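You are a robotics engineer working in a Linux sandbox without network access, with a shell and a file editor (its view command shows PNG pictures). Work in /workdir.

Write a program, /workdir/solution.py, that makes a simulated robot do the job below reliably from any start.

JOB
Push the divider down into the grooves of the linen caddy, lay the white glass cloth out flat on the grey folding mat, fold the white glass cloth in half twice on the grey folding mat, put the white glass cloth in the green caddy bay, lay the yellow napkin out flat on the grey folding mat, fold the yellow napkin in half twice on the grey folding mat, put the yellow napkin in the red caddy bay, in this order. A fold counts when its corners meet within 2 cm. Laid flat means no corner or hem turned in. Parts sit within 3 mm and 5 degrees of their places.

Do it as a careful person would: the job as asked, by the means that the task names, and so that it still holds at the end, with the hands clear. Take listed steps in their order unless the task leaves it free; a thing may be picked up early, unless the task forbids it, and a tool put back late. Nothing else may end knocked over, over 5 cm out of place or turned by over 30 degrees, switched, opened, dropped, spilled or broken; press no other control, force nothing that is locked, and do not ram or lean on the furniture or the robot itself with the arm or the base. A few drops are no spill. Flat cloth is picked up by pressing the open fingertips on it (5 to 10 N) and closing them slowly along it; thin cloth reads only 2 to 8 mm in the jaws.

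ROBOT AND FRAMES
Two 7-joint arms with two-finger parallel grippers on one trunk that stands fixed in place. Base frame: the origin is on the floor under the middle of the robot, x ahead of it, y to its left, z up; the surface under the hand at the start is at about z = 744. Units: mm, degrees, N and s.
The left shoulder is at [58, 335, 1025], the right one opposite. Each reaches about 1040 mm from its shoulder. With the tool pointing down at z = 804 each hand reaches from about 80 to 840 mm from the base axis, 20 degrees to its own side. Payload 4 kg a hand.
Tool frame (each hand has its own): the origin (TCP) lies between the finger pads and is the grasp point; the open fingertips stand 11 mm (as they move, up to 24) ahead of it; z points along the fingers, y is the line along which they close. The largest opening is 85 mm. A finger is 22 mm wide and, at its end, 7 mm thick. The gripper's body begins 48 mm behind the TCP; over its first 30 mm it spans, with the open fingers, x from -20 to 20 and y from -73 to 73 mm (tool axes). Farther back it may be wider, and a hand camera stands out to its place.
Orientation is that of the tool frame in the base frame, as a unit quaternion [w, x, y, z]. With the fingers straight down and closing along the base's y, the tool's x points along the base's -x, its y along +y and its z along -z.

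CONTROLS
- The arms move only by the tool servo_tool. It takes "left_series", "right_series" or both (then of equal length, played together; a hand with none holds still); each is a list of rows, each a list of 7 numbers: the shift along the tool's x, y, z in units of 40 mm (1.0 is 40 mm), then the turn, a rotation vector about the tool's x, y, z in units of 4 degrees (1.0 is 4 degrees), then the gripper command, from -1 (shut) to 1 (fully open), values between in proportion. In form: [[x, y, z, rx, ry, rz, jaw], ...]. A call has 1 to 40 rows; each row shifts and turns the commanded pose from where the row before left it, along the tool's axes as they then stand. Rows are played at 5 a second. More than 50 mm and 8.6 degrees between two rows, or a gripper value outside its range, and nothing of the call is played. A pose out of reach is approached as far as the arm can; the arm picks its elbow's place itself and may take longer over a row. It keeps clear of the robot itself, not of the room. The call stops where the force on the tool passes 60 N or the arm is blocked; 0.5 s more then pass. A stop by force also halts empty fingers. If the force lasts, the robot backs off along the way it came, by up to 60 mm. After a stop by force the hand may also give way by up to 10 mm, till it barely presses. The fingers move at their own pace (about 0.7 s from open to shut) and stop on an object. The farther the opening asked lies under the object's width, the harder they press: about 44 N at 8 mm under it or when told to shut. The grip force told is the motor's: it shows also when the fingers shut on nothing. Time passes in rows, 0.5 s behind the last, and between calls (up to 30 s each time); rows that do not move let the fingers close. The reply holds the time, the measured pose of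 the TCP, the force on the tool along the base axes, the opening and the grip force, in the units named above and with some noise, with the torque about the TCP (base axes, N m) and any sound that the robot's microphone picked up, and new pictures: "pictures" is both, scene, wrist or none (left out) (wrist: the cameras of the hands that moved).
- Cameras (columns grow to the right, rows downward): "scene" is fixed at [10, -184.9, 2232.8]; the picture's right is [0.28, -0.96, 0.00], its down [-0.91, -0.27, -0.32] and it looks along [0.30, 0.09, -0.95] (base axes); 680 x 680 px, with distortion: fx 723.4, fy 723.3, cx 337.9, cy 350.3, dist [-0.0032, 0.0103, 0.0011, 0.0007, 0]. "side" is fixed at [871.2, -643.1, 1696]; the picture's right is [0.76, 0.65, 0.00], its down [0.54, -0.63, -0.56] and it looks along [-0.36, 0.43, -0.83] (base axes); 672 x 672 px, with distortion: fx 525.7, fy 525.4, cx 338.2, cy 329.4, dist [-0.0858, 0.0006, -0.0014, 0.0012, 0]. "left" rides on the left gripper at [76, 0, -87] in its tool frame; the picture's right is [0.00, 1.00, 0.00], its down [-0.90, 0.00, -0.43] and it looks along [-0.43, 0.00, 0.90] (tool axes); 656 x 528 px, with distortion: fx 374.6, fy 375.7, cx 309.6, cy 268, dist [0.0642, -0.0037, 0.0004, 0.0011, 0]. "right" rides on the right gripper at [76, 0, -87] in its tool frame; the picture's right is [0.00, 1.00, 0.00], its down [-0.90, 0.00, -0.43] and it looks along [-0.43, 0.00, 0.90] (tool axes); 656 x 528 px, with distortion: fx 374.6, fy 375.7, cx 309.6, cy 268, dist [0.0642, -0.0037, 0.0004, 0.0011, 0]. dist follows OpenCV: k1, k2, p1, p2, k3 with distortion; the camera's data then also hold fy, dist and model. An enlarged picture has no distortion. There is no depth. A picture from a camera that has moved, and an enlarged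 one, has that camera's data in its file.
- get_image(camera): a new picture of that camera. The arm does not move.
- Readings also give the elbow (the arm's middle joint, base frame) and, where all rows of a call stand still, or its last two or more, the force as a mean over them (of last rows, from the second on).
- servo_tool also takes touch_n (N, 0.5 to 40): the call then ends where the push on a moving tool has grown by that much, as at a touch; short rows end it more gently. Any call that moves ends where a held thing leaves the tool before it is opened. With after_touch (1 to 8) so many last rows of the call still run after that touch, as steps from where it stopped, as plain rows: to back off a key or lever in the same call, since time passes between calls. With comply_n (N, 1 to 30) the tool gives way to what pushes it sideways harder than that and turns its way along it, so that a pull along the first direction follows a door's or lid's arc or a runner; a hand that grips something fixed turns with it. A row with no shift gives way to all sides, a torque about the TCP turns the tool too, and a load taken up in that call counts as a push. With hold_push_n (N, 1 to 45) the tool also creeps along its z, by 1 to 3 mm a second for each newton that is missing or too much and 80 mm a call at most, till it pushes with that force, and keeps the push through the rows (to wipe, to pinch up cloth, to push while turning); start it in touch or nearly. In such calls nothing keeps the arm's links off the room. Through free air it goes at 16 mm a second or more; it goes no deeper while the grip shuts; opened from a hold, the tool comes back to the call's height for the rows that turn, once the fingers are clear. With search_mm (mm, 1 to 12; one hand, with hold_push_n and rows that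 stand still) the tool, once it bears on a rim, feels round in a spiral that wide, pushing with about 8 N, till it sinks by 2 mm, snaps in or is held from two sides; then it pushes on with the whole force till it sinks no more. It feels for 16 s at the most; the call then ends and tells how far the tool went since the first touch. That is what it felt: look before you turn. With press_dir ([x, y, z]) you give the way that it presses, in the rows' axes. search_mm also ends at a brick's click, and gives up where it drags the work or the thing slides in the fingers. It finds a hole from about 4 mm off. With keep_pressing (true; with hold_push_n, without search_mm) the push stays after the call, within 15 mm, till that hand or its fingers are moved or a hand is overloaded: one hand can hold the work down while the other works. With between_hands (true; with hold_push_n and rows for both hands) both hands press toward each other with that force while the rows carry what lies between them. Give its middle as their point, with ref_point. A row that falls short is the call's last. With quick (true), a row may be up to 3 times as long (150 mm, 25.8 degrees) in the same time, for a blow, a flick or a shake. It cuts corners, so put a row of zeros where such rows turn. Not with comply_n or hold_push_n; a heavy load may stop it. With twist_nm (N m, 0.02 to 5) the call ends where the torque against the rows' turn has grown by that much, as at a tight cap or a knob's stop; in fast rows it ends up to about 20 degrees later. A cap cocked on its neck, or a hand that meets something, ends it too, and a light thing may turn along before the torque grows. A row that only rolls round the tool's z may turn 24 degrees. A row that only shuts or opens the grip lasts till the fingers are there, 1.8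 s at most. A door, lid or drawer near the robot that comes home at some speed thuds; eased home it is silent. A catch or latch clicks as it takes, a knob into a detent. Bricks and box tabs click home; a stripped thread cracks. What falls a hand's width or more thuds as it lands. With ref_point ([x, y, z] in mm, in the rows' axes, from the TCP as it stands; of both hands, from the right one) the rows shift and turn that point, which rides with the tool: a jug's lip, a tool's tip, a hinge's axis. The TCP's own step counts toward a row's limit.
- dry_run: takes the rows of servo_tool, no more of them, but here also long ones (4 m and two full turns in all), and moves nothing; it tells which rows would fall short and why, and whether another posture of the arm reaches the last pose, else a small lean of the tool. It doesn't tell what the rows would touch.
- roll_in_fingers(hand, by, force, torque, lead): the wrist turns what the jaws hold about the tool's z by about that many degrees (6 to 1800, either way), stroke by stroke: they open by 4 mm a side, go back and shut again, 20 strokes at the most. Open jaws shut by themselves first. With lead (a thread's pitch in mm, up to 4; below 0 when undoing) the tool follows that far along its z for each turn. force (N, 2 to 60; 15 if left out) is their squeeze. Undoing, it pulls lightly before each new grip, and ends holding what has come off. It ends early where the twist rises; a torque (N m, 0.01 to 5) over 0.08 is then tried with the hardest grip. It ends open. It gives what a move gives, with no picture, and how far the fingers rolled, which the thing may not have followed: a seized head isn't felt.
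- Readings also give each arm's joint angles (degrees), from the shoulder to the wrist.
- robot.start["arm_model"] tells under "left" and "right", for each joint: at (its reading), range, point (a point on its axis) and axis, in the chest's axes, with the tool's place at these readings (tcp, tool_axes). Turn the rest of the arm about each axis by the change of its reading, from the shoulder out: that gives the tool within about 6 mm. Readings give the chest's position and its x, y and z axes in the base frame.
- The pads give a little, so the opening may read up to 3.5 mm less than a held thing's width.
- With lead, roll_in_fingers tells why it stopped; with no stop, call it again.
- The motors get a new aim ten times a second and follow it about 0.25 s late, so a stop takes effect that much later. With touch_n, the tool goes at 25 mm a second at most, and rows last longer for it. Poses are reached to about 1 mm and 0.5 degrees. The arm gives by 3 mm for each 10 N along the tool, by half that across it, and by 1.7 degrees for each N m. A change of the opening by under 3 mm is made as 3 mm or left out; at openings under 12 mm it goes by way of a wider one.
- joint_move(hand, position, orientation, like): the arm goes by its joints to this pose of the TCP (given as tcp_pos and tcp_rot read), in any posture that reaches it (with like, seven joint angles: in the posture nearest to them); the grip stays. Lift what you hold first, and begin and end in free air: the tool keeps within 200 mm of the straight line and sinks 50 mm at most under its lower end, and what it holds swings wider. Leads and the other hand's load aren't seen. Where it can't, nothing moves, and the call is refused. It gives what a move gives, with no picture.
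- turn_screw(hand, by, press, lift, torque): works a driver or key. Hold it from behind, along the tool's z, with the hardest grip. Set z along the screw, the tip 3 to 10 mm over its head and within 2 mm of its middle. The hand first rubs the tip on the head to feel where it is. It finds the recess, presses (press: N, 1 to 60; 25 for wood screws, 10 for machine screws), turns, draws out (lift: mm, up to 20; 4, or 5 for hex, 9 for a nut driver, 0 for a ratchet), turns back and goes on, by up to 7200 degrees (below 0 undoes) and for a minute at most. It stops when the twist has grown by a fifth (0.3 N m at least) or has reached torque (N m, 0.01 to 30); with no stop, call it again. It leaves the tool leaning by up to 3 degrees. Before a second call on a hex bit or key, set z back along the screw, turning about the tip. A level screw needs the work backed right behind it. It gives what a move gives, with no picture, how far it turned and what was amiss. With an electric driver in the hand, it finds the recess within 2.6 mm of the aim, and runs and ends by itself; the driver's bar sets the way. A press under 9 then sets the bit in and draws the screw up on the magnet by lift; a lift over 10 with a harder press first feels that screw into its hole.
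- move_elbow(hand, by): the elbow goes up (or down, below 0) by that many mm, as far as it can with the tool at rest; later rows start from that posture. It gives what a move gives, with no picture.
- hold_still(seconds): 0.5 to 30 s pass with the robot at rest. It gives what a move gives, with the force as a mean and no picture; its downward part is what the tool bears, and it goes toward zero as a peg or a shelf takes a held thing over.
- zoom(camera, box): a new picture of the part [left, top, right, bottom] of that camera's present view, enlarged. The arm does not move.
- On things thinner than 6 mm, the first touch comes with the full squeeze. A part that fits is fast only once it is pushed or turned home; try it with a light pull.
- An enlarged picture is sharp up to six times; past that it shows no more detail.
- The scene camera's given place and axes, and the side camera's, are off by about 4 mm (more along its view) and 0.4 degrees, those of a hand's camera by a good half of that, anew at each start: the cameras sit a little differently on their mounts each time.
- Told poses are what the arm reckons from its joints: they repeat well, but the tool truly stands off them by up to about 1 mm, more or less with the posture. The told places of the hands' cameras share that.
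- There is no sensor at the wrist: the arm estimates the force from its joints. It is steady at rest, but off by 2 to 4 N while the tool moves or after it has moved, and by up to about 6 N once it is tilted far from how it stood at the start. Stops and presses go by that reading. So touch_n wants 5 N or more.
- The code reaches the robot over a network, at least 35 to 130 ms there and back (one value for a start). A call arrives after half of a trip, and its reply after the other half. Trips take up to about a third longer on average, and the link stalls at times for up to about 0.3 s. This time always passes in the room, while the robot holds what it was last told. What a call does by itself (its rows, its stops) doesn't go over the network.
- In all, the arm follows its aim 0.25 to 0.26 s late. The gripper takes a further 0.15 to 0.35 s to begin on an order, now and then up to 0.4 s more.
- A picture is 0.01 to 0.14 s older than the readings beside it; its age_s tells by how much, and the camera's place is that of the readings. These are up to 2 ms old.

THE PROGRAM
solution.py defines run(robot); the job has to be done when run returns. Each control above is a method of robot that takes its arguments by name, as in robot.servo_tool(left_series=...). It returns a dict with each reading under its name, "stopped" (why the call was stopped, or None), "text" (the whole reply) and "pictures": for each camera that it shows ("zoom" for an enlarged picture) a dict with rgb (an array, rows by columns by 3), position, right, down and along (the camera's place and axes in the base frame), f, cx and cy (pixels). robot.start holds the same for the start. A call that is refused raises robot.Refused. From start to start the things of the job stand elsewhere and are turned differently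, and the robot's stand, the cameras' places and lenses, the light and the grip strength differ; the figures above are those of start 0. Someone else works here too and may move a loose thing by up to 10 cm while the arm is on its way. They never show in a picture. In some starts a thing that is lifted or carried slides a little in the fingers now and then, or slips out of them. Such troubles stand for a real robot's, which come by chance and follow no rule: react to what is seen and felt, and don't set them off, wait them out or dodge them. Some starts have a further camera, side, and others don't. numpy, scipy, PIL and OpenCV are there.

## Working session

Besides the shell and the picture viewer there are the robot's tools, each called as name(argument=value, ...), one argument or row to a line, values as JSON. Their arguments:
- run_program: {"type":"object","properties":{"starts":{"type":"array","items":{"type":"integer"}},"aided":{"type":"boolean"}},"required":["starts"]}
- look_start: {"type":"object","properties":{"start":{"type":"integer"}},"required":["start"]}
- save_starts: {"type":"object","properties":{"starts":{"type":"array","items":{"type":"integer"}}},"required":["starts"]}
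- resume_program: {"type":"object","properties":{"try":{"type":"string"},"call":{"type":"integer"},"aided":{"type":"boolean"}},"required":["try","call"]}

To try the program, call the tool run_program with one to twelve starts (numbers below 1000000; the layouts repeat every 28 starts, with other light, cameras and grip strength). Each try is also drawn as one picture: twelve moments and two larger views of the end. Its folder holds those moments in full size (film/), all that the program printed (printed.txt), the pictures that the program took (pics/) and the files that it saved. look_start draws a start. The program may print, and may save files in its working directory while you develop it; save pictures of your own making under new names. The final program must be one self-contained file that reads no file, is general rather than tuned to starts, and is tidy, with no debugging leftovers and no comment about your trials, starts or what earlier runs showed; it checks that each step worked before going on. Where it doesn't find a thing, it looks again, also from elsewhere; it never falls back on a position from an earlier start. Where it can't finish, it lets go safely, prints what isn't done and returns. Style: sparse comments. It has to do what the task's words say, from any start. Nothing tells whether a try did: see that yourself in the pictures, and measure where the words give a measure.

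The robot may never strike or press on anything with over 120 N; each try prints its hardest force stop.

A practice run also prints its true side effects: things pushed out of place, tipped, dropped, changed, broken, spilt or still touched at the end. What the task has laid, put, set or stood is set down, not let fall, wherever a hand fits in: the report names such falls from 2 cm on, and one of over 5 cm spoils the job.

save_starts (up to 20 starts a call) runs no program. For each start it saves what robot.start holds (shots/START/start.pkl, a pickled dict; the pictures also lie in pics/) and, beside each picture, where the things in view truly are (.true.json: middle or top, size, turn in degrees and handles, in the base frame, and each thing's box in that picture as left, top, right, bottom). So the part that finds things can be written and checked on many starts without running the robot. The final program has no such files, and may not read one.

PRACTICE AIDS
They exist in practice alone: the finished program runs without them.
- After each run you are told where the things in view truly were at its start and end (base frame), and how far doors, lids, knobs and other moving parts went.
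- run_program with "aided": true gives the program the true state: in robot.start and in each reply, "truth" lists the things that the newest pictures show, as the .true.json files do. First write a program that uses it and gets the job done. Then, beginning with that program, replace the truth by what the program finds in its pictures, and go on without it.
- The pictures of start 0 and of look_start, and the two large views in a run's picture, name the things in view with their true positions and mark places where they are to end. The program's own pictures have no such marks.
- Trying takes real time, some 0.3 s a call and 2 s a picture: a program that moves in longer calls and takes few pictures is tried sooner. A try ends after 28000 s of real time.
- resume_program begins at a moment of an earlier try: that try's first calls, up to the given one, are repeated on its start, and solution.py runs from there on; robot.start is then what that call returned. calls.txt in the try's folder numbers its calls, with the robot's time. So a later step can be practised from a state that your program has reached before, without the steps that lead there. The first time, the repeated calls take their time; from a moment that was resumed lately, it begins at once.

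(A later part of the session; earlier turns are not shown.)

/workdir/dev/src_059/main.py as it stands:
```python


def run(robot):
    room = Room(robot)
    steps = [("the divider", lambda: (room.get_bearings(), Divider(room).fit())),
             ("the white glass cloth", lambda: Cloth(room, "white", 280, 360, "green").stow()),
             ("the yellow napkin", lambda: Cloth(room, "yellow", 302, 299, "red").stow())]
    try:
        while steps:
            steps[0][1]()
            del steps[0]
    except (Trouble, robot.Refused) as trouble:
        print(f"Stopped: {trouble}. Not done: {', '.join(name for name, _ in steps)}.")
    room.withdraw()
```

```bash
cd /workdir && for n in 0 1 2 3 4 5 7 9 12 13 19 21; do echo "=== $n"; grep -E "VARIANT|GRIP|yellow see|feat|fold" runs/061_start$n/log.txt | cut -c1-200; done
```

```text
=== 0
[88] VARIANT soff -3.5
[99] yellow see [[-13, 476, -3], [16, 175, 1], [319, 198, -3], [289, 499, -2]] 745.0 1.0 err ([[1, -4], [3, -1], [0, 0], [2, -1]], np.True_) t 56
[128] yellow see [[-44, 532, -3], [-69, 237, -3], [231, 201, -3], [258, 500, -2]] 748.0 1.0 err ([[2, -3], [4, -1], [2, 1], [2, -1]], np.True_) t 68
[273] yellow see [[-161, 134, 2], [-158, -161, 1], [144, -155, 1], [132, 145, 2]] 753.0 1.0 err ([[3, -2], [4, -1], [2, 1], [1, -1]], np.True_) t 111
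[406] yellow see gapL [5, 2] gapR [6, -1] len 300 297 [[-60, -150, 1], [-130, 139, 1]] 757.0 0.52 t 149 
[453] yellow see gapL [6, -3] gapR [0, -1] len 295 296 [[-60, -150, 1], [-130, 138, 1]] 757.0 0.52 t 166 
[636] yellow see a [13, -12, -11, 9] b [3, 1, -3, -2] SPREAD 25 at [-112, 60, 1] 774.0 0.25 t 220
[636] feat E [3, 0, 0, 3] L [-4, -6, -5] W [0, -5, -1] 0.92 fan 3 true 2
[712] yellow see a [0, -2, -1, 3] b [8, -2, -6, 0] SPREAD 14 at [-103, 3, 2] 766.0 0.26 t 237
[712] GRIP A 3.3 2.7 sunk -2.2
[765] yellow see a [-8, 1, 3, 5] b [16, -5, -9, -2] SPREAD 28 at [-90, -60, 1] 766.0 0.28 t 253
[765] GRIP D 8.1 3.3 sunk 1.0
[831] yellow see a [-6, 0, 2, 4] b [17, -5, -10, -2] SPREAD 28 at [-69, -117, 1] 766.0 0.28 t 271
[831] GRIP C 3.6 2.7 sunk 0.3
[903] yellow see a [-24, 7, 8, 10] b [23, -7, -12, -4] SPREAD 47 at [-49, -187, 1] 781.0 0.27 t 287
[903] GRIP B 3.3 2.4 sunk -4.6
=== 1
[93] VARIANT soff -3.5
[110] yellow see [[1, 555, -3], [-21, 253, -3], [282, 226, -3], [303, 528, -2]] 742.0 1.0 err ([[2, -1], [2, 4], [-1, 1], [0, -1]], np.True_) t 56
[303] yellow see [[-164, 127, 1], [-153, -156, 1], [134, -154, 1], [132, 148, 1]] 770.0 0.97 err ([[3, -2], [3, 2], [0, 2], [1, -3]], np.True_) t 100
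[494] yellow see [[-138, 144, 1], [-138, -152, 1], [159, -152, 1], [157, 142, 2]] 752.0 1.0 err ([[4, -2], [3, 1], [0, 1], [0, -1]], np.True_) t 142
[649] yellow see gapL [10, 3] gapR [5, 3] len 298 298 [[-84, -138, 1], [-149, 153, 1]] 758.0 0.53 t 182 
[707] yellow see gapL [10, -4] gapR [0, 3] len 291 298 [[-84, -138, 1], [-149, 153, 1]] 759.0 0.53 t 199 
[1037] yellow see a [8, -9, 2, -2] b [-3, 3, 5, -5] SPREAD 18 at [-115, 86, 2] 775.0 0.25 t 262
[1037] feat E [0, 0, 0, 9] L [2, 1, -15] W [2, 4, 5] 0.95 fan 0 true -8
[1126] yellow see a [3, -9, 5, 0] b [2, 2, 3, -8] SPREAD 14 at [-106, 28, 2] 772.0 0.25 t 277
[1126] GRIP B 7.2 2.9 sunk -1.5
[1310] yellow see a [-7, -4, 11, 0] b [5, 0, 2, -7] SPREAD 19 at [-110, -36, 2] 769.0 0.27 t 304
[1310] GRIP A 4.8 2.9 sunk -2.5
[1501] yellow see a [-16, 0, 17, -1] b [12, -2, -3, -7] SPREAD 35 at [-105, -93, 2] 769.0 0.28 t 332
[1501] GRIP D 5.5 3.2 sunk 0.8
[1595] yellow see a [-17, 0, 18, -1] b [15, -5, -4, -6] SPREAD 40 at [-95, -169, 2] 780.0 0.24 t 349
[1595] GRIP C 11.6 10.1 sunk 2.7
=== 2
[90] VARIANT soff 0
[116] yellow see [[96, 494, -3], [79, 192, 1], [382, 169, -3], [399, 471, -2]] 745.0 1.0 err ([[1, -3], [2, 1], [-1, 1], [-1, -2]], np.True_) t 59
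[164] yellow see [[106, 512, -3], [65, 241, -3], [359, 171, -3], [407, 469, -2]] 761.0 0.99 err ([[0, -2], [2, 1], [-1, 0], [-1, -1]], np.True_) t 70
[370] yellow see [[-157, 144, 1], [-158, -148, 1], [141, -162, 1], [142, 140, 2]] 752.0 1.0 err ([[3, -2], [2, 1], [0, 0], [2, -3]], np.True_) t 113
[563] yellow see gapL [6, 4] gapR [4, 3] len 298 297 [[-69, -147, 1], [-139, 142, 1]] 758.0 0.53 t 153 
[626] yellow see gapL [8, -3] gapR [1, 4] len 290 297 [[-69, -147, 1], [-139, 142, 1]] 758.0 0.53 t 171 
[840] yellow see a [1, -3, -1, 3] b [10, -5, -11, 6] SPREAD 22 at [-114, 81, 2] 770.0 0.27 t 224
[840] feat E [12, 0, 0, 3] L [-2, -4, -5] W [3, 6, 11] 0.97 fan 12 true 16
[840] VARIANT deck 12 d 55 [-13, -5]
[889] yellow see a [1, -3, -1, 3] b [7, -1, -8, 2] SPREAD 15 at [-110, 81, 2] 770.0 0.26 t 234
[890] feat E [6, 0, 0, 3] L [-1, -4, -9] W [2, 4, 4] 0.95 fan 6 true 9
[986] yellow see a [-1, -3, 0, 3] b [9, -3, -8, 2] SPREAD 17 at [-106, 21, 2] 774.0 0.26 t 252
[986] GRIP C 2.8 2.8 sunk 1.1
[1063] yellow see a [1, -5, 0, 4] b [9, -3, -9, 2] SPREAD 18 at [-100, -35, 2] 776.0 0.27 t 268
[1063] GRIP B 3.2 2.8 sunk -1.3
[1170] yellow see a [0, -5, -1, 5] b [11, -3, -9, 1] SPREAD 20 at [-89, -90, 1] 776.0 0.27 t 289
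[1170] GRIP A 3.9 3.7 sunk -2.0
[1259] yellow see a [-3, -1, 1, 3] b [12, -4, -10, 1] SPREAD 22 at [-82, -146, 2] 771.0 0.26 t 305
[1259] GRIP D 2.8 2.8 sunk 7.3
=== 3
[101] VARIANT soff 0
[116] yellow see [[3, 469, -3], [101, 183, 2], [390, 275, -3], [292, 561, -2]] 746.0 1.0 err ([[3, -2], [1, 0], [-1, -1], [2, -3]], np.True_) t 59
[149] yellow see [[-72, 420, -3], [35, 137, 1], [320, 239, -3], [215, 520, -2]] 746.0 1.0 err ([[2, -2], [0, -1], [-1, -2], [2, -3]], np.True_) t 72
[294] yellow see [[-156, 140, 2], [-156, -151, 1], [139, -157, 1], [135, 144, 1]] 751.0 1.0 err ([[2, -1], [3, -2], [0, -1], [1, -3]], np.True_) t 113
[434] yellow see gapL [7, -3] gapR [4, 5] len 294 302 [[-80, -141, 1], [-155, 152, 1]] 759.0 0.53 t 154 
[481] yellow see gapL [9, -11] gapR [-1, 5] len 287 302 [[-80, -141, 1], [-155, 152, 1]] 759.0 0.53 t 172 
[638] yellow see a [-12, 11, 1, 1] b [5, -19, 7, 6] SPREAD 33 at [-123, 87, 2] 771.0 0.27 t 216
[638] feat E [12, 12, 0, 4] L [-1, 1, -7] W [3, 5, 8] 0.97 fan 3 true 12
[710] yellow see a [-16, 16, 0, 0] b [8, -16, 6, 2] SPREAD 41 at [-109, 35, 2] 785.0 0.28 t 232
[710] GRIP D 4.0 2.6 sunk 1.5
[811] yellow see a [-17, 16, -1, 2] b [12, -19, 5, 2] SPREAD 45 at [-99, -21, 1] 785.0 0.28 t 256
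[811] GRIP C 2.6 2.6 sunk 0.9
[900] yellow see a [-20, 17, 0, 2] b [13, -16, 4, -1] SPREAD 47 at [-87, -78, 1] 783.0 0.28 t 277
[900] GRIP B 5.9 2.3 sunk -1.1
[1034] yellow see a [-19, 14, 2, 3] b [14, -10, 7, -12] SPREAD 41 at [-69, -130, 1] 793.0 0.23 t 302
[1034] GRIP A 2.3 2.3 sunk 1.6
=== 4
[106] VARIANT soff -3.5
[120] yellow see [[93, 552, -3], [31, 256, -3], [327, 188, -3], [388, 484, -2]] 742.0 1.0 err ([[0, 0], [2, 2], [-1, 3], [1, 0]], np.True_) t 62
[153] yellow see [[-25, 551, -3], [-66, 251, -3], [235, 206, -3], [275, 502, -2]] 742.0 1.0 err ([[1, -1], [3, 3], [-1, 2], [1, 0]], np.True_) t 75
[303] yellow see [[-156, 151, 1], [-166, -143, 1], [133, -164, 1], [144, 137, 2]] 750.0 1.0 err ([[2, 0], [1, 2], [-1, 2], [1, -1]], np.True_) t 118
[448] yellow see gapL [8, 3] gapR [4, 4] len 298 299 [[-83, -139, 1], [-152, 152, 1]] 758.0 0.53 t 157 
[499] yellow see gapL [8, -4] gapR [-1, 6] len 289 299 [[-83, -139, 1], [-152, 152, 1]] 758.0 0.53 t 175 
[687] yellow see a [7, -8, -4, 4] b [0, -7, -8, 14] SPREAD 24 at [-125, 89, 1] 769.0 0.28 t 229
[687] feat E [15, 0, 0, 17] L [-2, -2, -5] W [4, 11, 17] 1.01 fan 15 true 14
[687] VARIANT deck 15 d 55 [-16, -6]
[715] yellow see a [9, -10, -5, 6] b [-5, 1, 0, 4] SPREAD 20 at [-118, 92, 1] 769.0 0.27 t 238
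[715] feat E [0, 0, 0, 16] L [0, 1, -12] W [5, 8, 5] 0.96 fan 0 true -1
[811] yellow see a [4, -7, -3, 5] b [0, -2, -2, 4] SPREAD 14 at [-109, 41, 2] 775.0 0.27 t 262
[811] GRIP A 3.3 2.9 sunk -1.9
[871] yellow see a [-3, 0, 1, 2] b [6, -6, -6, 6] SPREAD 13 at [-113, -22, 2] 773.0 0.27 t 278
[871] GRIP B 2.9 2.9 sunk -1.1
[943] yellow see a [-5, 1, 2, 3] b [9, -8, -6, 6] SPREAD 18 at [-110, -85, 2] 773.0 0.27 t 296
[943] GRIP C 2.9 2.9 sunk 0.2
[983] yellow see a [-5, 0, 2, 3] b [9, -8, -6, 6] SPREAD 18 at [-110, -85, 2] 773.0 0.26 t 316
[983] GRIP D 34.3 34.3 sunk 3.7
=== 5
[94] VARIANT soff -3.5
[108] yellow see [[19, 501, -3], [1, 200, 2], [303, 174, -3], [322, 476, -2]] 746.0 1.0 err ([[0, -2], [-2, 1], [-4, 1], [-3, -1]], np.True_) t 59
[137] yellow see [[-1, 529, -3], [-52, 234, -3], [245, 175, -3], [297, 471, -2]] 747.0 1.0 err ([[-2, -1], [0, 2], [-3, 2], [-3, 0]], np.True_) t 71
[284] yellow see [[-157, 130, 2], [-156, -154, 1], [140, -167, 1], [140, 136, 3]] 753.0 1.0 err ([[-1, -1], [1, 1], [-3, 3], [-3, -1]], np.True_) t 114
[412] yellow see gapL [9, 2] gapR [6, 7] len 298 302 [[-75, -143, 1], [-148, 150, 1]] 758.0 0.53 t 152 
[457] yellow see gapL [12, -6] gapR [0, 5] len 291 302 [[-75, -143, 2], [-148, 150, 1]] 759.0 0.53 t 170 
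[608] yellow see a [3, -11, 4, 5] b [-8, -8, 2, 14] SPREAD 27 at [-119, 83, 1] 784.0 0.26 t 217
[608] feat E [2, 0, 0, 24] L [2, -1, -10] W [0, -5, 8] 0.94 fan 2 true 6
[673] yellow see a [-13, -4, 9, 8] b [13, -17, -4, 9] SPREAD 31 at [-117, 18, 1] 774.0 0.26 t 233
[673] GRIP B 4.1 2.4 sunk -1.9
[773] yellow see a [-11, -3, 7, 8] b [18, -19, -6, 8] SPREAD 38 at [-102, -42, 1] 777.0 0.26 t 258
[773] GRIP C 3.2 2.4 sunk -0.2
[883] yellow see a [-9, -1, 5, 5] b [18, -22, -6, 9] SPREAD 41 at [-90, -103, 1] 775.0 0.27 t 282
[883] GRIP D 2.4 2.4 sunk 0.8
[968] yellow see a [-9, 0, 4, 5] b [20, -23, -6, 8] SPREAD 45 at [-72, -162, 1] 778.0 0.26 t 299
[968] GRIP A 2.7 2.7 sunk -6.3
=== 7
[90] VARIANT soff 0
[105] yellow see [[72, 546, -3], [13, 250, -3], [310, 185, -3], [368, 482, -2]] 746.0 1.0 err ([[0, -1], [3, 1], [-2, 3], [-1, -2]], np.True_) t 59
[135] yellow see [[-19, 546, -3], [-74, 248, -3], [224, 190, -3], [278, 484, -2]] 747.0 1.0 err ([[0, -1], [2, 2], [-2, 1], [-1, 0]], np.True_) t 71
[280] yellow see [[-157, 149, 2], [-162, -144, 2], [139, -157, 1], [141, 143, 2]] 751.0 1.0 err ([[1, -1], [0, 1], [-1, 1], [0, -2]], np.True_) t 114
[426] yellow see gapL [6, 6] gapR [5, 2] len 299 295 [[-56, -149, 1], [-126, 138, 1]] 758.0 0.53 t 154 
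[471] yellow see gapL [9, -3] gapR [-1, 3] len 290 295 [[-56, -149, 1], [-126, 138, 1]] 759.0 0.52 t 171 
[631] yellow see a [2, -3, -1, 2] b [9, -7, -12, 11] SPREAD 23 at [-107, 75, 2] 767.0 0.28 t 222
[631] feat E [18, 0, 0, 6] L [-3, -4, -1] W [5, 6, 13] 1.0 fan 18 true 19
[631] VARIANT deck 18 d 55 [-19, -8]
[660] yellow see a [1, -3, -1, 3] b [-2, 5, -1, -2] SPREAD 9 at [-96, 78, 2] 765.0 0.26 t 232
[661] feat E [0, 8, 0, 6] L [-1, -5, -9] W [3, 2, 0] 0.94 fan -7 true -4
[719] yellow see a [-9, -1, 2, 8] b [4, 2, -3, -3] SPREAD 18 at [-93, 23, 2] 770.0 0.28 t 250
[719] GRIP C 10.9 10.9 sunk 1.0
[811] yellow see a [-23, 5, 6, 11] b [15, -1, -7, -7] SPREAD 40 at [-86, -32, 2] 770.0 0.27 t 274
[811] GRIP D 2.3 2.3 sunk 1.3
[908] yellow see a [-31, 8, 9, 14] b [19, -5, -8, -6] SPREAD 51 at [-86, -94, 1] 770.0 0.28 t 298
[908] GRIP A 2.3 2.3 sunk -2.5
[1005] yellow see a [-33, 9, 10, 15] b [20, -5, -8, -7] SPREAD 55 at [-82, -158, 1] 771.0 0.28 t 321
[1005] GRIP B 2.3 2.3 sunk -0.5
=== 9
[85] VARIANT soff 0
[100] yellow see [[-22, 487, -3], [60, 196, 3], [354, 273, -3], [271, 564, -2]] 747.0 1.0 err ([[3, 0], [0, 2], [-1, 0], [2, -1]], np.True_) t 57
[134] yellow see [[-136, 519, -3], [-65, 225, -3], [231, 290, -3], [161, 583, -2]] 742.0 1.0 err ([[2, 0], [1, 3], [-2, 1], [1, -1]], np.True_) t 70
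[283] yellow see [[-160, 132, 1], [-158, -153, 1], [137, -166, 1], [137, 136, 1]] 753.0 1.0 err ([[1, -3], [3, 0], [0, 2], [-1, 0]], np.True_) t 115
[411] yellow see gapL [8, 1] gapR [1, 4] len 298 301 [[-56, -159, 1], [-121, 135, 1]] 758.0 0.53 t 154 
[455] yellow see gapL [9, -6] gapR [-4, 4] len 291 301 [[-56, -159, 1], [-121, 135, 1]] 759.0 0.53 t 172 
[622] yellow see a [3, -1, -2, 1] b [5, -7, -9, 11] SPREAD 20 at [-94, 45, 2] 768.0 0.28 t 223
[622] feat E [18, 0, 0, 10] L [-2, -5, -6] W [1, 8, 15] 1.0 fan 18 true 16
[622] VARIANT deck 18 d 122 [-19, -16]
[652] yellow see a [5, -4, -4, 3] b [-3, 3, -1, 1] SPREAD 11 at [-85, 50, 2] 766.0 0.26 t 233
[652] feat E [4, 0, 0, 8] L [-1, -4, -11] W [1, 0, 1] 0.93 fan 4 true -2
[715] yellow see a [-4, 2, 3, -1] b [4, -1, -4, 1] SPREAD 11 at [-78, -6, 2] 772.0 0.27 t 250
[715] GRIP D 10.4 8.7 sunk 1.5
[775] yellow see a [-7, 4, 7, -4] b [4, -2, -5, 3] SPREAD 17 at [-77, -63, 2] 771.0 0.27 t 267
[775] GRIP A 10.9 10.9 sunk -2.0
[883] yellow see a [-15, 11, 14, -10] b [9, -5, -9, 5] SPREAD 33 at [-70, -130, 1] 771.0 0.28 t 291
[883] GRIP B 5.6 3.1 sunk -1.1
[951] yellow see a [-14, 11, 13, -10] b [9, -6, -9, 5] SPREAD 33 at [-70, -130, 1] 772.0 0.27 t 325
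[951] GRIP C 51.2 0.0 sunk -2.7
=== 12
[95] VARIANT soff -3.5
[110] yellow see [[133, 568, -3], [6, 293, -3], [280, 161, -3], [406, 436, -2]] 746.0 1.0 err ([[-1, -1], [4, 1], [0, 4], [-1, 0]], np.True_) t 58
[151] yellow see [[-78, 603, -3], [-182, 321, -3], [102, 212, 1], [205, 494, -2]] 745.0 1.0 err ([[0, -1], [3, 1], [-1, 1], [-1, 0]], np.True_) t 73
[331] yellow see [[-160, 131, 1], [-158, -164, 1], [142, -164, 1], [138, 138, 2]] 751.0 1.0 err ([[2, -1], [1, 3], [-2, 1], [0, -3]], np.True_) t 127
[463] yellow see gapL [5, 3] gapR [8, 3] len 299 299 [[-58, -155, 1], [-133, 134, 1]] 757.0 0.52 t 165 
[509] yellow see gapL [6, -3] gapR [2, 4] len 292 299 [[-58, -155, 1], [-133, 134, 1]] 757.0 0.52 t 182 
[694] yellow see a [5, -3, -4, 1] b [3, -9, -8, 14] SPREAD 24 at [-105, 72, 2] 765.0 0.28 t 234
[694] feat E [17, 0, 0, 14] L [-1, -4, -2] W [5, 12, 19] 1.02 fan 17 true 18
[694] VARIANT deck 17 d 55 [-18, -7]
[722] yellow see a [3, -2, -3, 2] b [-7, -3, -2, 12] SPREAD 19 at [-99, 73, 2] 764.0 0.28 t 244
[722] feat E [4, 0, 0, 20] L [-2, -4, -8] W [4, 8, 11] 0.98 fan 4 true 5
[815] yellow see a [6, -3, -3, 0] b [-5, -4, -3, 12] SPREAD 18 at [-93, 15, 2] 764.0 0.28 t 267
[815] GRIP A 3.2 3.2 sunk -1.8
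[869] yellow see a [1, -2, -1, 2] b [-1, -5, -5, 10] SPREAD 15 at [-87, -31, 2] 764.0 0.28 t 283
[869] GRIP D 3.2 2.8 sunk 1.0
[933] yellow see a [3, -3, -1, 2] b [0, -5, -5, 10] SPREAD 16 at [-80, -87, 2] 764.0 0.28 t 299
[933] GRIP C 3.2 2.8 sunk 0.8
[1007] yellow see a [-2, 0, 0, 2] b [4, -6, -7, 9] SPREAD 16 at [-70, -147, 2] 786.0 0.24 t 315
[1007] GRIP B 6.4 2.8 sunk 1.1
=== 13
[95] VARIANT soff -3.5
[110] yellow see [[-11, 517, -3], [68, 226, -3], [363, 299, -3], [283, 591, -2]] 742.0 1.0 err ([[3, 0], [0, 2], [-3, 1], [0, -1]], np.True_) t 60
[264] yellow see [[-161, 130, 1], [-155, -156, 1], [145, -158, 1], [137, 144, 1]] 752.0 1.0 err ([[2, -2], [2, 0], [-1, 1], [-1, -2]], np.True_) t 104
[378] yellow see gapL [7, 1] gapR [6, 6] len 297 301 [[-50, -161, 1], [-125, 131, 1]] 758.0 0.53 t 138 
[428] yellow see gapL [8, -6] gapR [0, 5] len 290 301 [[-50, -161, 1], [-125, 131, 1]] 758.0 0.53 t 156 
[583] yellow see a [6, -12, 1, 4] b [7, -3, -8, 4] SPREAD 21 at [-99, 61, 1] 775.0 0.26 t 201
[583] feat E [38, 0, 0, 0] L [1, -6, -16] W [-1, 0, 5] 0.92 fan 38 true 11
[657] yellow see a [0, -9, 4, 5] b [12, -6, -10, 3] SPREAD 22 at [-93, 9, 1] 771.0 0.27 t 218
[657] GRIP B 2.5 2.5 sunk -1.4
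[750] yellow see a [-3, -4, 4, 3] b [17, -8, -11, 2] SPREAD 29 at [-81, -58, 1] 767.0 0.28 t 241
[750] GRIP A 2.5 2.5 sunk -1.8
[809] yellow see a [-4, -2, 3, 3] b [17, -8, -11, 2] SPREAD 29 at [-63, -118, 1] 765.0 0.28 t 258
[809] GRIP D 2.5 2.5 sunk 0.8
[877] yellow see a [-5, 0, 3, 2] b [18, -9, -12, 3] SPREAD 32 at [-46, -188, 1] 784.0 0.25 t 275
[877] GRIP C 3.6 2.9 sunk 5.2
=== 19
[91] VARIANT soff 0
[106] yellow see [[78, 597, -3], [26, 299, -3], [324, 241, -3], [376, 539, -2]] 742.0 1.0 err ([[2, -2], [3, 2], [-1, 2], [0, -1]], np.True_) t 58
[150] yellow see [[-88, 584, -3], [-117, 284, -3], [185, 250, -3], [212, 549, -2]] 742.0 1.0 err ([[1, -1], [1, 2], [-2, 2], [0, 0]], np.True_) t 71
[311] yellow see [[-160, 132, 1], [-156, -155, 1], [144, -155, 1], [133, 146, 2]] 756.0 1.0 err ([[1, -2], [2, 0], [0, 0], [1, -1]], np.True_) t 115
[465] yellow see gapL [2, 5] gapR [4, 7] len 299 302 [[-63, -155, 1], [-132, 139, 1]] 758.0 0.53 t 158 
[510] yellow see gapL [6, -3] gapR [0, 7] len 292 302 [[-63, -155, 1], [-132, 139, 1]] 759.0 0.53 t 176 
[686] yellow see a [3, -3, -3, 2] b [10, -6, -7, 4] SPREAD 18 at [-110, 74, 2] 764.0 0.27 t 227
[686] feat E [10, 0, 0, 4] L [-1, -3, -2] W [2, 5, 12] 0.99 fan 10 true 14
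[686] VARIANT deck 10 d 55 [-11, -4]
[712] yellow see a [3, -2, -2, 2] b [7, -4, -5, 1] SPREAD 13 at [-107, 74, 2] 764.0 0.27 t 237
[712] feat E [6, 0, 0, 3] L [-1, -3, -4] W [1, 3, 7] 0.97 fan 6 true 9
[838] yellow see a [3, -3, -2, 3] b [9, -4, -6, 1] SPREAD 15 at [-100, 20, 1] 764.0 0.27 t 266
[838] GRIP C 4.4 4.4 sunk 0.6
[948] yellow see a [3, -4, -3, 3] b [9, -4, -5, 1] SPREAD 16 at [-92, -34, 1] 764.0 0.27 t 288
[948] GRIP B 3.2 3.2 sunk -1.0
[1028] yellow see a [4, -4, -3, 3] b [9, -5, -6, 1] SPREAD 17 at [-84, -91, 1] 763.0 0.27 t 304
[1028] GRIP A 3.2 2.7 sunk -2.6
[1097] yellow see a [0, 0, -3, 3] b [11, -5, -7, 0] SPREAD 18 at [-79, -146, 2] 769.0 0.27 t 320
[1097] GRIP D 3.2 2.7 sunk 5.1
=== 21
[93] VARIANT soff 0
[107] yellow see [[106, 551, -3], [3, 267, -3], [286, 158, -3], [389, 442, -2]] 746.0 1.0 err ([[0, -1], [2, 0], [-1, 1], [0, -3]], np.True_) t 58
[139] yellow see [[-21, 563, -3], [-107, 273, -3], [183, 184, -1], [267, 471, -2]] 746.0 1.0 err ([[-2, -2], [2, 0], [0, 0], [-2, -1]], np.True_) t 71
[283] yellow see [[-156, 131, 1], [-157, -154, 1], [141, -166, 1], [141, 136, 2]] 753.0 1.0 err ([[2, -3], [2, 0], [-1, -1], [1, -3]], np.True_) t 113
[421] yellow see gapL [7, 0] gapR [1, 4] len 297 302 [[-65, -153, 1], [-130, 142, 1]] 758.0 0.53 t 151 
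[465] yellow see gapL [7, -7] gapR [-3, 7] len 289 302 [[-65, -153, 1], [-130, 142, 1]] 759.0 0.53 t 168 
[651] yellow see a [2, 0, -2, 1] b [4, -2, -5, 3] SPREAD 9 at [-107, 73, 2] 764.0 0.27 t 218
[651] feat E [8, 0, 0, 3] L [-4, -6, -6] W [6, 4, 4] 0.96 fan 8 true 7
[651] VARIANT deck 8 d 122 [-10, -8]
[676] yellow see a [4, -1, -3, 0] b [0, 1, -2, 2] SPREAD 7 at [-104, 75, 2] 763.0 0.26 t 228
[676] feat E [4, 4, 0, 4] L [-3, -5, -5] W [5, 2, 1] 0.96 fan 1 true 1
[777] yellow see a [-7, 5, 4, -2] b [2, 1, -1, -2] SPREAD 12 at [-93, 20, 2] 772.0 0.27 t 250
[777] GRIP D 3.2 2.8 sunk 0.6
[841] yellow see a [-11, 9, 9, -7] b [6, -2, -4, 0] SPREAD 23 at [-86, -50, 2] 772.0 0.27 t 267
[841] GRIP C 2.8 2.8 sunk 0.5
[939] yellow see a [-14, 12, 12, -10] b [7, -3, -5, 2] SPREAD 28 at [-79, -113, 2] 771.0 0.28 t 289
[939] GRIP B 2.8 2.8 sunk -2.3
[1025] yellow see a [-17, 13, 14, -9] b [9, -4, -6, 2] SPREAD 35 at [-75, -164, 2] 768.0 0.28 t 305
[1025] GRIP A 15.2 9.2 sunk -0.9
```

```bash
cd /workdir && cat src/cloth.py src/main.py
```

```text
@dataclass
class Linen:
    """A cloth's size and bay, and the corrections that its wavy, skewed cut calls for (mm)."""

    name: str
    colour: str
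    depth: float
    breadth: float
    bay: str
    skew: float
    baring: float
    spine_offset: float
    hem_offset: float
    flare: float


LINEN = (Linen("the white glass cloth", "white", 280, 360, "green", skew=12, baring=4, spine_offset=0, hem_offset=0, flare=19),
         Linen("the yellow napkin", "yellow", 302, 299, "red", skew=7, baring=9, spine_offset=-1.5, hem_offset=-1.5, flare=14))


class Cloth:
    """Lays one cloth out on the mat, folds it twice and puts it in its bay."""

    def __init__(self, room, linen):
        self.room, self.arms, self.eyes, self.mat = room, room.arms, room.eyes, room.mat
        self.linen, self.depth, self.breadth = linen, linen.depth, linen.breadth
        self.near = self.mat + at((60, 385), 0)
        self.outline = self.way = self.one_layer = None

    def stow(self):
        self.see(560, TABLE + 2)
        for attempts_left in reversed(range(5)):
            self.bring_within_reach()
            self.lay()
            try:
                self.fold_across()
                self.fold_along()
            except Misfold:
                self.see(480, MAT_TOP + 1)
                continue
            if self.corners_meet():
                return self.put_away()
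            if attempts_left:
                self.open_out()
        raise Trouble(f"{self.linen.name} won't fold squarely")

    def see(self, height, z):
        """Looks at the cloth from above, and again until the picture holds all of it."""
        self.outline = None
        for attempt in range(4):
            h = "left" if self.near[1] > self.mat[1] + 200 else "right"
            self.room.park(OTHER[h])
            view = self.eyes.overview(h, self.near, height + 40 * attempt)
            points = grid(self.near, (400, 400), z, 1.5)
            outline = Outline(view, self.linen.colour, points, points[..., 0] > self.room.edge)
            if outline.area < self.depth * self.breadth / 12:
                self.near = self.mat + Y * (0, 385, -300, 0)[attempt]
                continue
            self.near, self.outline = outline.middle(), outline
            if outline.whole:
                break
        if self.outline is None:
            raise Trouble(f"{self.linen.name} can't be found")

    def share(self):
        """The part of the whole cloth's area that the outline covers."""
        return self.outline.area / self.depth / self.breadth

    def corners(self):
        return self.outline.corners(self.outline.axis(X))

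    def slide(self, h, *how):
        self.room.park(OTHER[h])
        self.arms.drag(h, *how)

    def corner_spots(self, side=-X, inset=0.0):
        """For each hand, where it pinches its corner on that side, and the ways along the two edges from there."""
        corners, spots = self.corners()[::-int(side[0])], {}
        for h, (own, other, opposite) in zip(HANDS, ((0, 1, 3), (1, 0, 2))):
            across, along = (unit(corners[i] - corners[own]) for i in (other, opposite))
            spots[h] = at(corners[own] + along * (15 + inset / 2) + across * (30 + inset), 743), across, along
        return spots

    def awkward(self, h, spot, margin):
        """How far a spot lies out of reach, off the table or on the mat's step."""
        beyond = abs(spot - self.mat)[:2] - MAT_SIZE / 2
        off_step = max(max(beyond - (12, 30)), min(-beyond - (12, 30)))
        return (max(0, max(self.room.edge + 22, 258) + margin - spot[0]) + max(0, margin - off_step)
                + self.arms.out_of_reach(h, spot + UP * TIP, upright(180), margin))

    def bring_within_reach(self):
        """Pulls each near corner to where its hand can pinch it; pushed cloth would only buckle."""
        for _ in range(3):
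            spots = {h: spot for h, spot in self.corner_spots().items() if self.awkward(h, spot[0], 0) > 2}
            if not spots:
                return
            for h, (spot, across, along) in spots.items():
                shifts = [by for by in grid(-X * 50, (180, 120), 0, 6).reshape(-1, 3)
                          if by @ across > -0.25 * norm(by) and norm(by) > 35]
                by = min(shifts, key=lambda by: norm(by) + 20 * self.awkward(h, spot + by, 14))
                ahead = 50 * np.maximum(0, (unit(by) @ along, unit(by) @ across))
                point = spot + along * (25 + ahead[0]) + across * (10 + ahead[1] + np.clip(-by @ along, 0, 110))
                self.slide("left", point, by, 8, 10, closing_along(across))
            self.near = self.near + by / 2
            self.see(560, TABLE + 2)

    def lay(self):
        """Drapes the cloth from either side in turn; while it is doubled, from the side that lies on top."""
        side = -X
        for attempt in range(8):
            with contextlib.suppress(Misfold):
                self.hang_and_drape(side)
            self.see(480, MAT_TOP + 1)
            if self.lies_flat():
                return
            side = -side if self.share() > 0.75 or attempt % 3 == 2 else -X
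        raise Trouble(f"{self.linen.name} won't lie flat")

    def lies_flat(self):
        corners = self.corners()
        sides = np.linalg.norm(corners - np.roll(corners, -1, 0), axis=1)
        return (np.all(abs(self.outline.points - self.mat)[:, :2] < MAT_SIZE / 2 + 3)
                and np.all(sides > np.tile((self.breadth - 30, self.depth - 22), 2))
                and max(map(self.outline.corner_angle, corners)) < 116
                and self.share() > 0.915)

    def hang_and_drape(self, side):
        """Lifts the cloth by its corners on that side and draws it down onto the mat from the other."""
        arms, depth = self.arms, self.depth
        doubled = self.share() < 0.7 and norm(flat(self.near - self.mat)) < 200
        spots = self.corner_spots(side, 15 * doubled)
        short = 185 - norm(spots["left"][0] - spots["right"][0])
        if short > 0:
            return self.slide("left", spots["left"][0], Y * (short + 70), 8, 10)
        lean = min(lean for lean in range(0, 41, 2) if lean == 40 or all(
            arms.spare_reach(h, p + UP * TIP, leaned(upright(180), -X, lean)) > 0 for h, (p, _, _) in spots.items()))
        arms.take({h: (p, p + across * 22, leaned(closing_along(across), left_of(across) * -SIDE[h], lean), 44)
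                   for h, (p, across, _) in spots.items()})
        pair = Pair(arms, lean)
        pair.carry([(at(pair.middle - side * 8, 783), pair.line, lean)], step=15)
        pair.gap = self.breadth - 97 - 30 * doubled
        goal, top = flat(self.mat - Y * 10), 750 + depth
        start, end = goal - side * 165, goal + side * (depth / 2 - 10)

        def station(p, z, lean, line=Y):
            return at(p, z), line, -lean * side[0]

        rise, way = pair.middle - side * 70, start - pair.middle
        pair.follow([station(rise + way * 0.1, 935, 10, pair.line), station(rise + way * 0.35, top, 15, pair.line)]
                    + [station(start, top, 15)] * 6, step=30)
        pair.follow([station(start + side * 15, top - 74, 15), station(start + side * 90, top - 100, 15),
                     station(start + side * 180, top - 170, 10), station(end - side * 15, 790, 5), station(end, 772, 0)], step=16)
        pair.follow([station(end, 748, 0)], step=12)
        arms.spread(HANDS, 52, 0.5)
        self.near = self.mat

    def fold_across(self):
        """Lifts the cloth by the middles of its sides and lays the hanging halves down together."""
        arms, half = self.arms, self.depth / 2
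        near_left, near_right, far_right, far_left = self.corners()
        line = unit(far_left - far_right)
        left, right = (at(self.outline.edge((near + far) / 2 + unit(far - near) * beyond, out, 10) - out * 22, 742)
                       for near, far, out, beyond in ((near_left, far_left, line, 2.5), (near_right, far_right, -line, -2.5)))
        yaw = heading(left - right)
        arms.take({"left": (left, left, upright(yaw + 180), 46), "right": (right, right, upright(yaw), 46)})
        pair, line, way = Pair(arms), toward(104), toward(14)
        stretch = np.clip((norm(flat(self.mat - arms.shoulder["left"])) - 580) / 100, 0, 1)
        self.near = self.mat + at((-28, -3), 0) + at((-30, 20), 0) * stretch
        spine, hang = self.near + way * (half / 2 + 5), 722 + half
        pair.carry([(at(pair.middle, 775), pair.line)], step=15)
        pair.carry([(at(pair.middle, hang + 25), pair.line)], step=20)
        pair.gap += 6
        pair.carry([(at(pair.middle, hang + 25), pair.line), (at(spine - way * (half + 45), hang + 30), line)], step=20, turn=4)
        pair.follow([(at(spine - way * (half - 15), hang - 20), line), (at(spine - way * 45, 773), line),
                     (at(spine - way * 15, 755), line)], step=15)
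        arms.move({h: (arms.place(h) + way * 15, None, 32) for h in HANDS}, step=5)
        arms.shift(HANDS, way * 30, step=10)
        arms.shift(HANDS, UP * 50)
        self.see(420, MAT_TOP + 2)
        depths = self.outline.spans(self.outline.axis(way), 44)
        if np.ptp(depths) > 8.5 or abs(2 * self.share() - 1) > 0.06:
            raise Misfold

    def square_up(self, line):
        """Pulls the upper layer along the hem until both layers end together, and back to bare the lower one."""
        way, pull = -left_of(line), self.linen.skew
        middle = at(self.near + way * 0.7, 746)
        for attempt in range(3):
            spine = self.outline.edge(middle, line, 25)
            end = self.outline.edge(spine - line * 100, way, 15)
            self.arms.drag("right", at(end - way * 35, 747), way * pull, frame=upright(heading(line) + 90))
            if attempt == 0:
                self.arms.drag("right", at(spine - line * 65, 747), line * self.linen.baring)
            self.see(420, MAT_TOP + 2)
            at_hem, _, at_spine = self.outline.spans(way, 36)
            if at_hem < max(at_spine - 2.2, self.breadth + 4):
                return
            pull = min(14, 11 + 2 * (at_hem - at_spine))

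    def fold_along(self):
        """Lifts the strip at the middles of its spine and its lower hem and lays it down doubled."""
        arms, half, linen = self.arms, self.breadth / 2, self.linen
        line = self.outline.axis(toward(14))
        way = -left_of(line)
        self.square_up(line)
        spine = self.outline.edge(self.near, line, 25)
        middle = at(np.mean([self.outline.edge(spine - line * 20, side, 12) for side in (way, -way)], 0), 746) + way * 0.5
        spine = at(self.outline.edge(middle, line, 25) - line * 12 + way * linen.spine_offset, 748)
        hem = at(self.outline.edge(middle + way * linen.hem_offset, -line, 12) - line * 0.5, 746)
        arms.take({"left": (spine, spine, leaned(upright(heading(line) + 180), line, 4), 46),
                   "right": (hem, hem, upright(heading(line)), 46)}, 24)
        pair = Pair(arms)
        way = -left_of(pair.line)
        end = pair.middle + way * max(50, half + hem[1] - 65)

        def station(back, z):
            return at(end - way * back, 745 + z), pair.line

        pair.carry([(at(pair.middle, 775), pair.line)], step=18)
        pair.carry([(at(pair.middle, 762 + half), pair.line)], step=18)
        self.one_layer = arms.width("right")
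        pair.gap += 9
        pair.carry([(at(pair.middle, 762 + half), pair.line), station(half + 95, half + 17)], step=18)
        pair.follow([station(half + 70, half - 15), station(half + 25, half - 22), station(25, 28), station(0, 10)], step=14)
        arms.grip(HANDS, 26)
        pair.gap += 56
        pair.follow([(*station(0, 20), 0, 26), (*station(0, 70), 0, 26)], step=12)
        for h in HANDS:
            self.room.park(h)
        self.near, self.way = end - way * half / 2, way
        self.see(350, MAT_TOP + 7)

    def ledges(self):
        """How far lower layers stand out at the spine, at the open end by the spine and by the hems, and at the hems."""
        way = self.outline.axis(self.way)
        line = left_of(way)
        along, across = (self.outline.points @ np.c_[way, line]).T
        bands = ((48, across.max() - 40, line), (40, across.max() - 42, -way),
                 (40, across.min() + 42, -way), (38, across.min() + 40, -line))
        return [self.outline.ledge(way * (along.min() + s) + line * t + UP * self.near[2], out) for s, t, out in bands]

    def corners_meet(self):
        """A corner that stands out lengthens the packet along its hems or flares its free end."""
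        length = self.outline.spans(self.way, 50)[0] - self.breadth / 2
        flare = self.outline.spans(left_of(self.way), 50)[2] - self.depth / 2
        return length < 8 and flare < self.linen.flare and 0.89 < 4 * self.share() < 1.1

    def open_out(self):
        """Unrolls the packet by its top corner and frees the other near corner, ready to be laid anew."""
        way, line = self.way, left_of(self.way)
        corner = self.outline.corners(line)[0]
        legs = -line * 36, line * 86 - way * (self.breadth + 10)
        self.slide("left", at(corner + way * 35 + line * 35, 750), legs, 8, 12, closing_along(way))
        self.near = corner - way * self.breadth / 2 + line * 90
        self.see(560, MAT_TOP)
        self.slide("right", at(self.corners()[1] - way * 35 + line * 30, 747), way * 8 - line * 48, 8, 6, closing_along(way))
        self.see(560, MAT_TOP)

    def put_away(self):
        caddy = self.room.find_caddy(filled=self.linen is not LINEN[0])
        bay, axes = flat(caddy.bay(self.linen.bay)), np.c_[caddy.to_green, caddy.line]
        for _ in range(6):
            offsets = (self.outline.points - bay) @ axes
            low, high = np.percentile(offsets, (0.3, 99.7), 0)
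            over = np.maximum(-low, high) - BAY_HALF
            if max(over) < 3:
                return
            if max(over) < 35:
                way = axes[:, np.argmax(over)] * -np.sign(low + high)[np.argmax(over)]
                self.arms.drag("right", at(bay + way * 50, 756), way * min(max(over) + 6, 22), 6, 3)
            elif self.grip_nose():
                self.carry(bay)
            self.see(340, MAT_TOP + 8)
        raise Trouble(f"{self.linen.name} won't go into its bay")

    def grip_nose(self):
        """Pinches the packet at its last fold; a thin bite holds the outer layer alone and is let go."""
        arms, outline = self.arms, self.outline
        self.way = way = outline.axis(self.way)
        front = outline.points[(outline.points - self.near) @ way > self.breadth / 8] @ left_of(way)
        middle = self.near + left_of(way) * ((front.min() + front.max()) / 2 - self.near @ left_of(way))
        nose = at(outline.edge(middle, way, 11), 747)
        if self.room.caddy.off_walls(nose + way * 10) < 22:
            raise Trouble(f"{self.linen.name} lies on the caddy's wall")
        arms.pinch({"right": (nose - way * 2 + UP * 2.3, nose - way * 29, leaned(closing_along(way), way, 9), 40)}, 12)
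        if arms.width("right") > self.one_layer + 0.25:
            return True
        self.one_layer = EMPTY
        arms.move({"right": (arms.place("right") + way * 10, None, 30)}, step=5)
        arms.shift(["right"], UP * 50)
        return False

    def carry(self, bay):
        """Draws the packet by its nose over the caddy's wall into the bay."""
        arms, caddy, way = self.arms, self.room.caddy, self.way
        into = min((-caddy.line, caddy.line, caddy.to_green, -caddy.to_green), key=lambda way: way[1])
        beyond = (bay - caddy.middle) @ into > BAY_OFFSET / 2

        def over(p, way, z):
            return at(p, z + TIP), closing_along(way), SHUT

        start, gate = flat(arms.tip("right")), bay - into * (150 + 2 * BAY_OFFSET * beyond)
        end = min(self.breadth / 4 - 18, 64 if abs(into @ caddy.to_green) > 0.5 else 74)
        route = [(-240, 807), (-140, 838), (-60, 838)] if beyond else [(-30, 807)]
        path = [over(bay + into * along, into, z) for along, z in route + [(end - 15, 790)] if along > (start - bay) @ into]
        if (gate - start) @ into > 0:
            length = norm(gate - start)
            curve = interpolate.CubicHermiteSpline((0, 1), (start, gate), (way * length, into * length))
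            path[:0] = [over(curve(s), unit(curve(s, 1)) + way * (1 - s) + into * s, 755 + 52 * s) for s in np.linspace(0.1, 1, 10)]
        else:
            path[:0] = [over(start, way, 807)]
        arms.follow({"right": path + [over(bay + into * end, into, 762)]}, step=15)
        self.way = max((sign * arms.frame("right")[:, 1] for sign in (1, -1)), key=lambda v: v @ (way + into))
        self.way, self.near = unit(flat(self.way)), arms.tip("right") - into * (self.breadth / 4 - 18)
        arms.move({"right": (arms.place("right") + self.way * 4 + UP * 2, None, 26)}, step=3)
        arms.shift(["right"], UP * 80)


def run(robot):
    room = Room(robot)
    steps = [("the divider", lambda: Divider(room).fit())]
    steps += [(linen.name, lambda linen=linen: Cloth(room, linen).stow()) for linen in LINEN]
    try:
        room.get_bearings()
        while steps:
            steps[0][1]()
            del steps[0]
    except (Trouble, robot.Refused) as trouble:
        print(f"Stopped: {trouble}. Not done: {', '.join(name for name, _ in steps)}.")
    room.withdraw()
```

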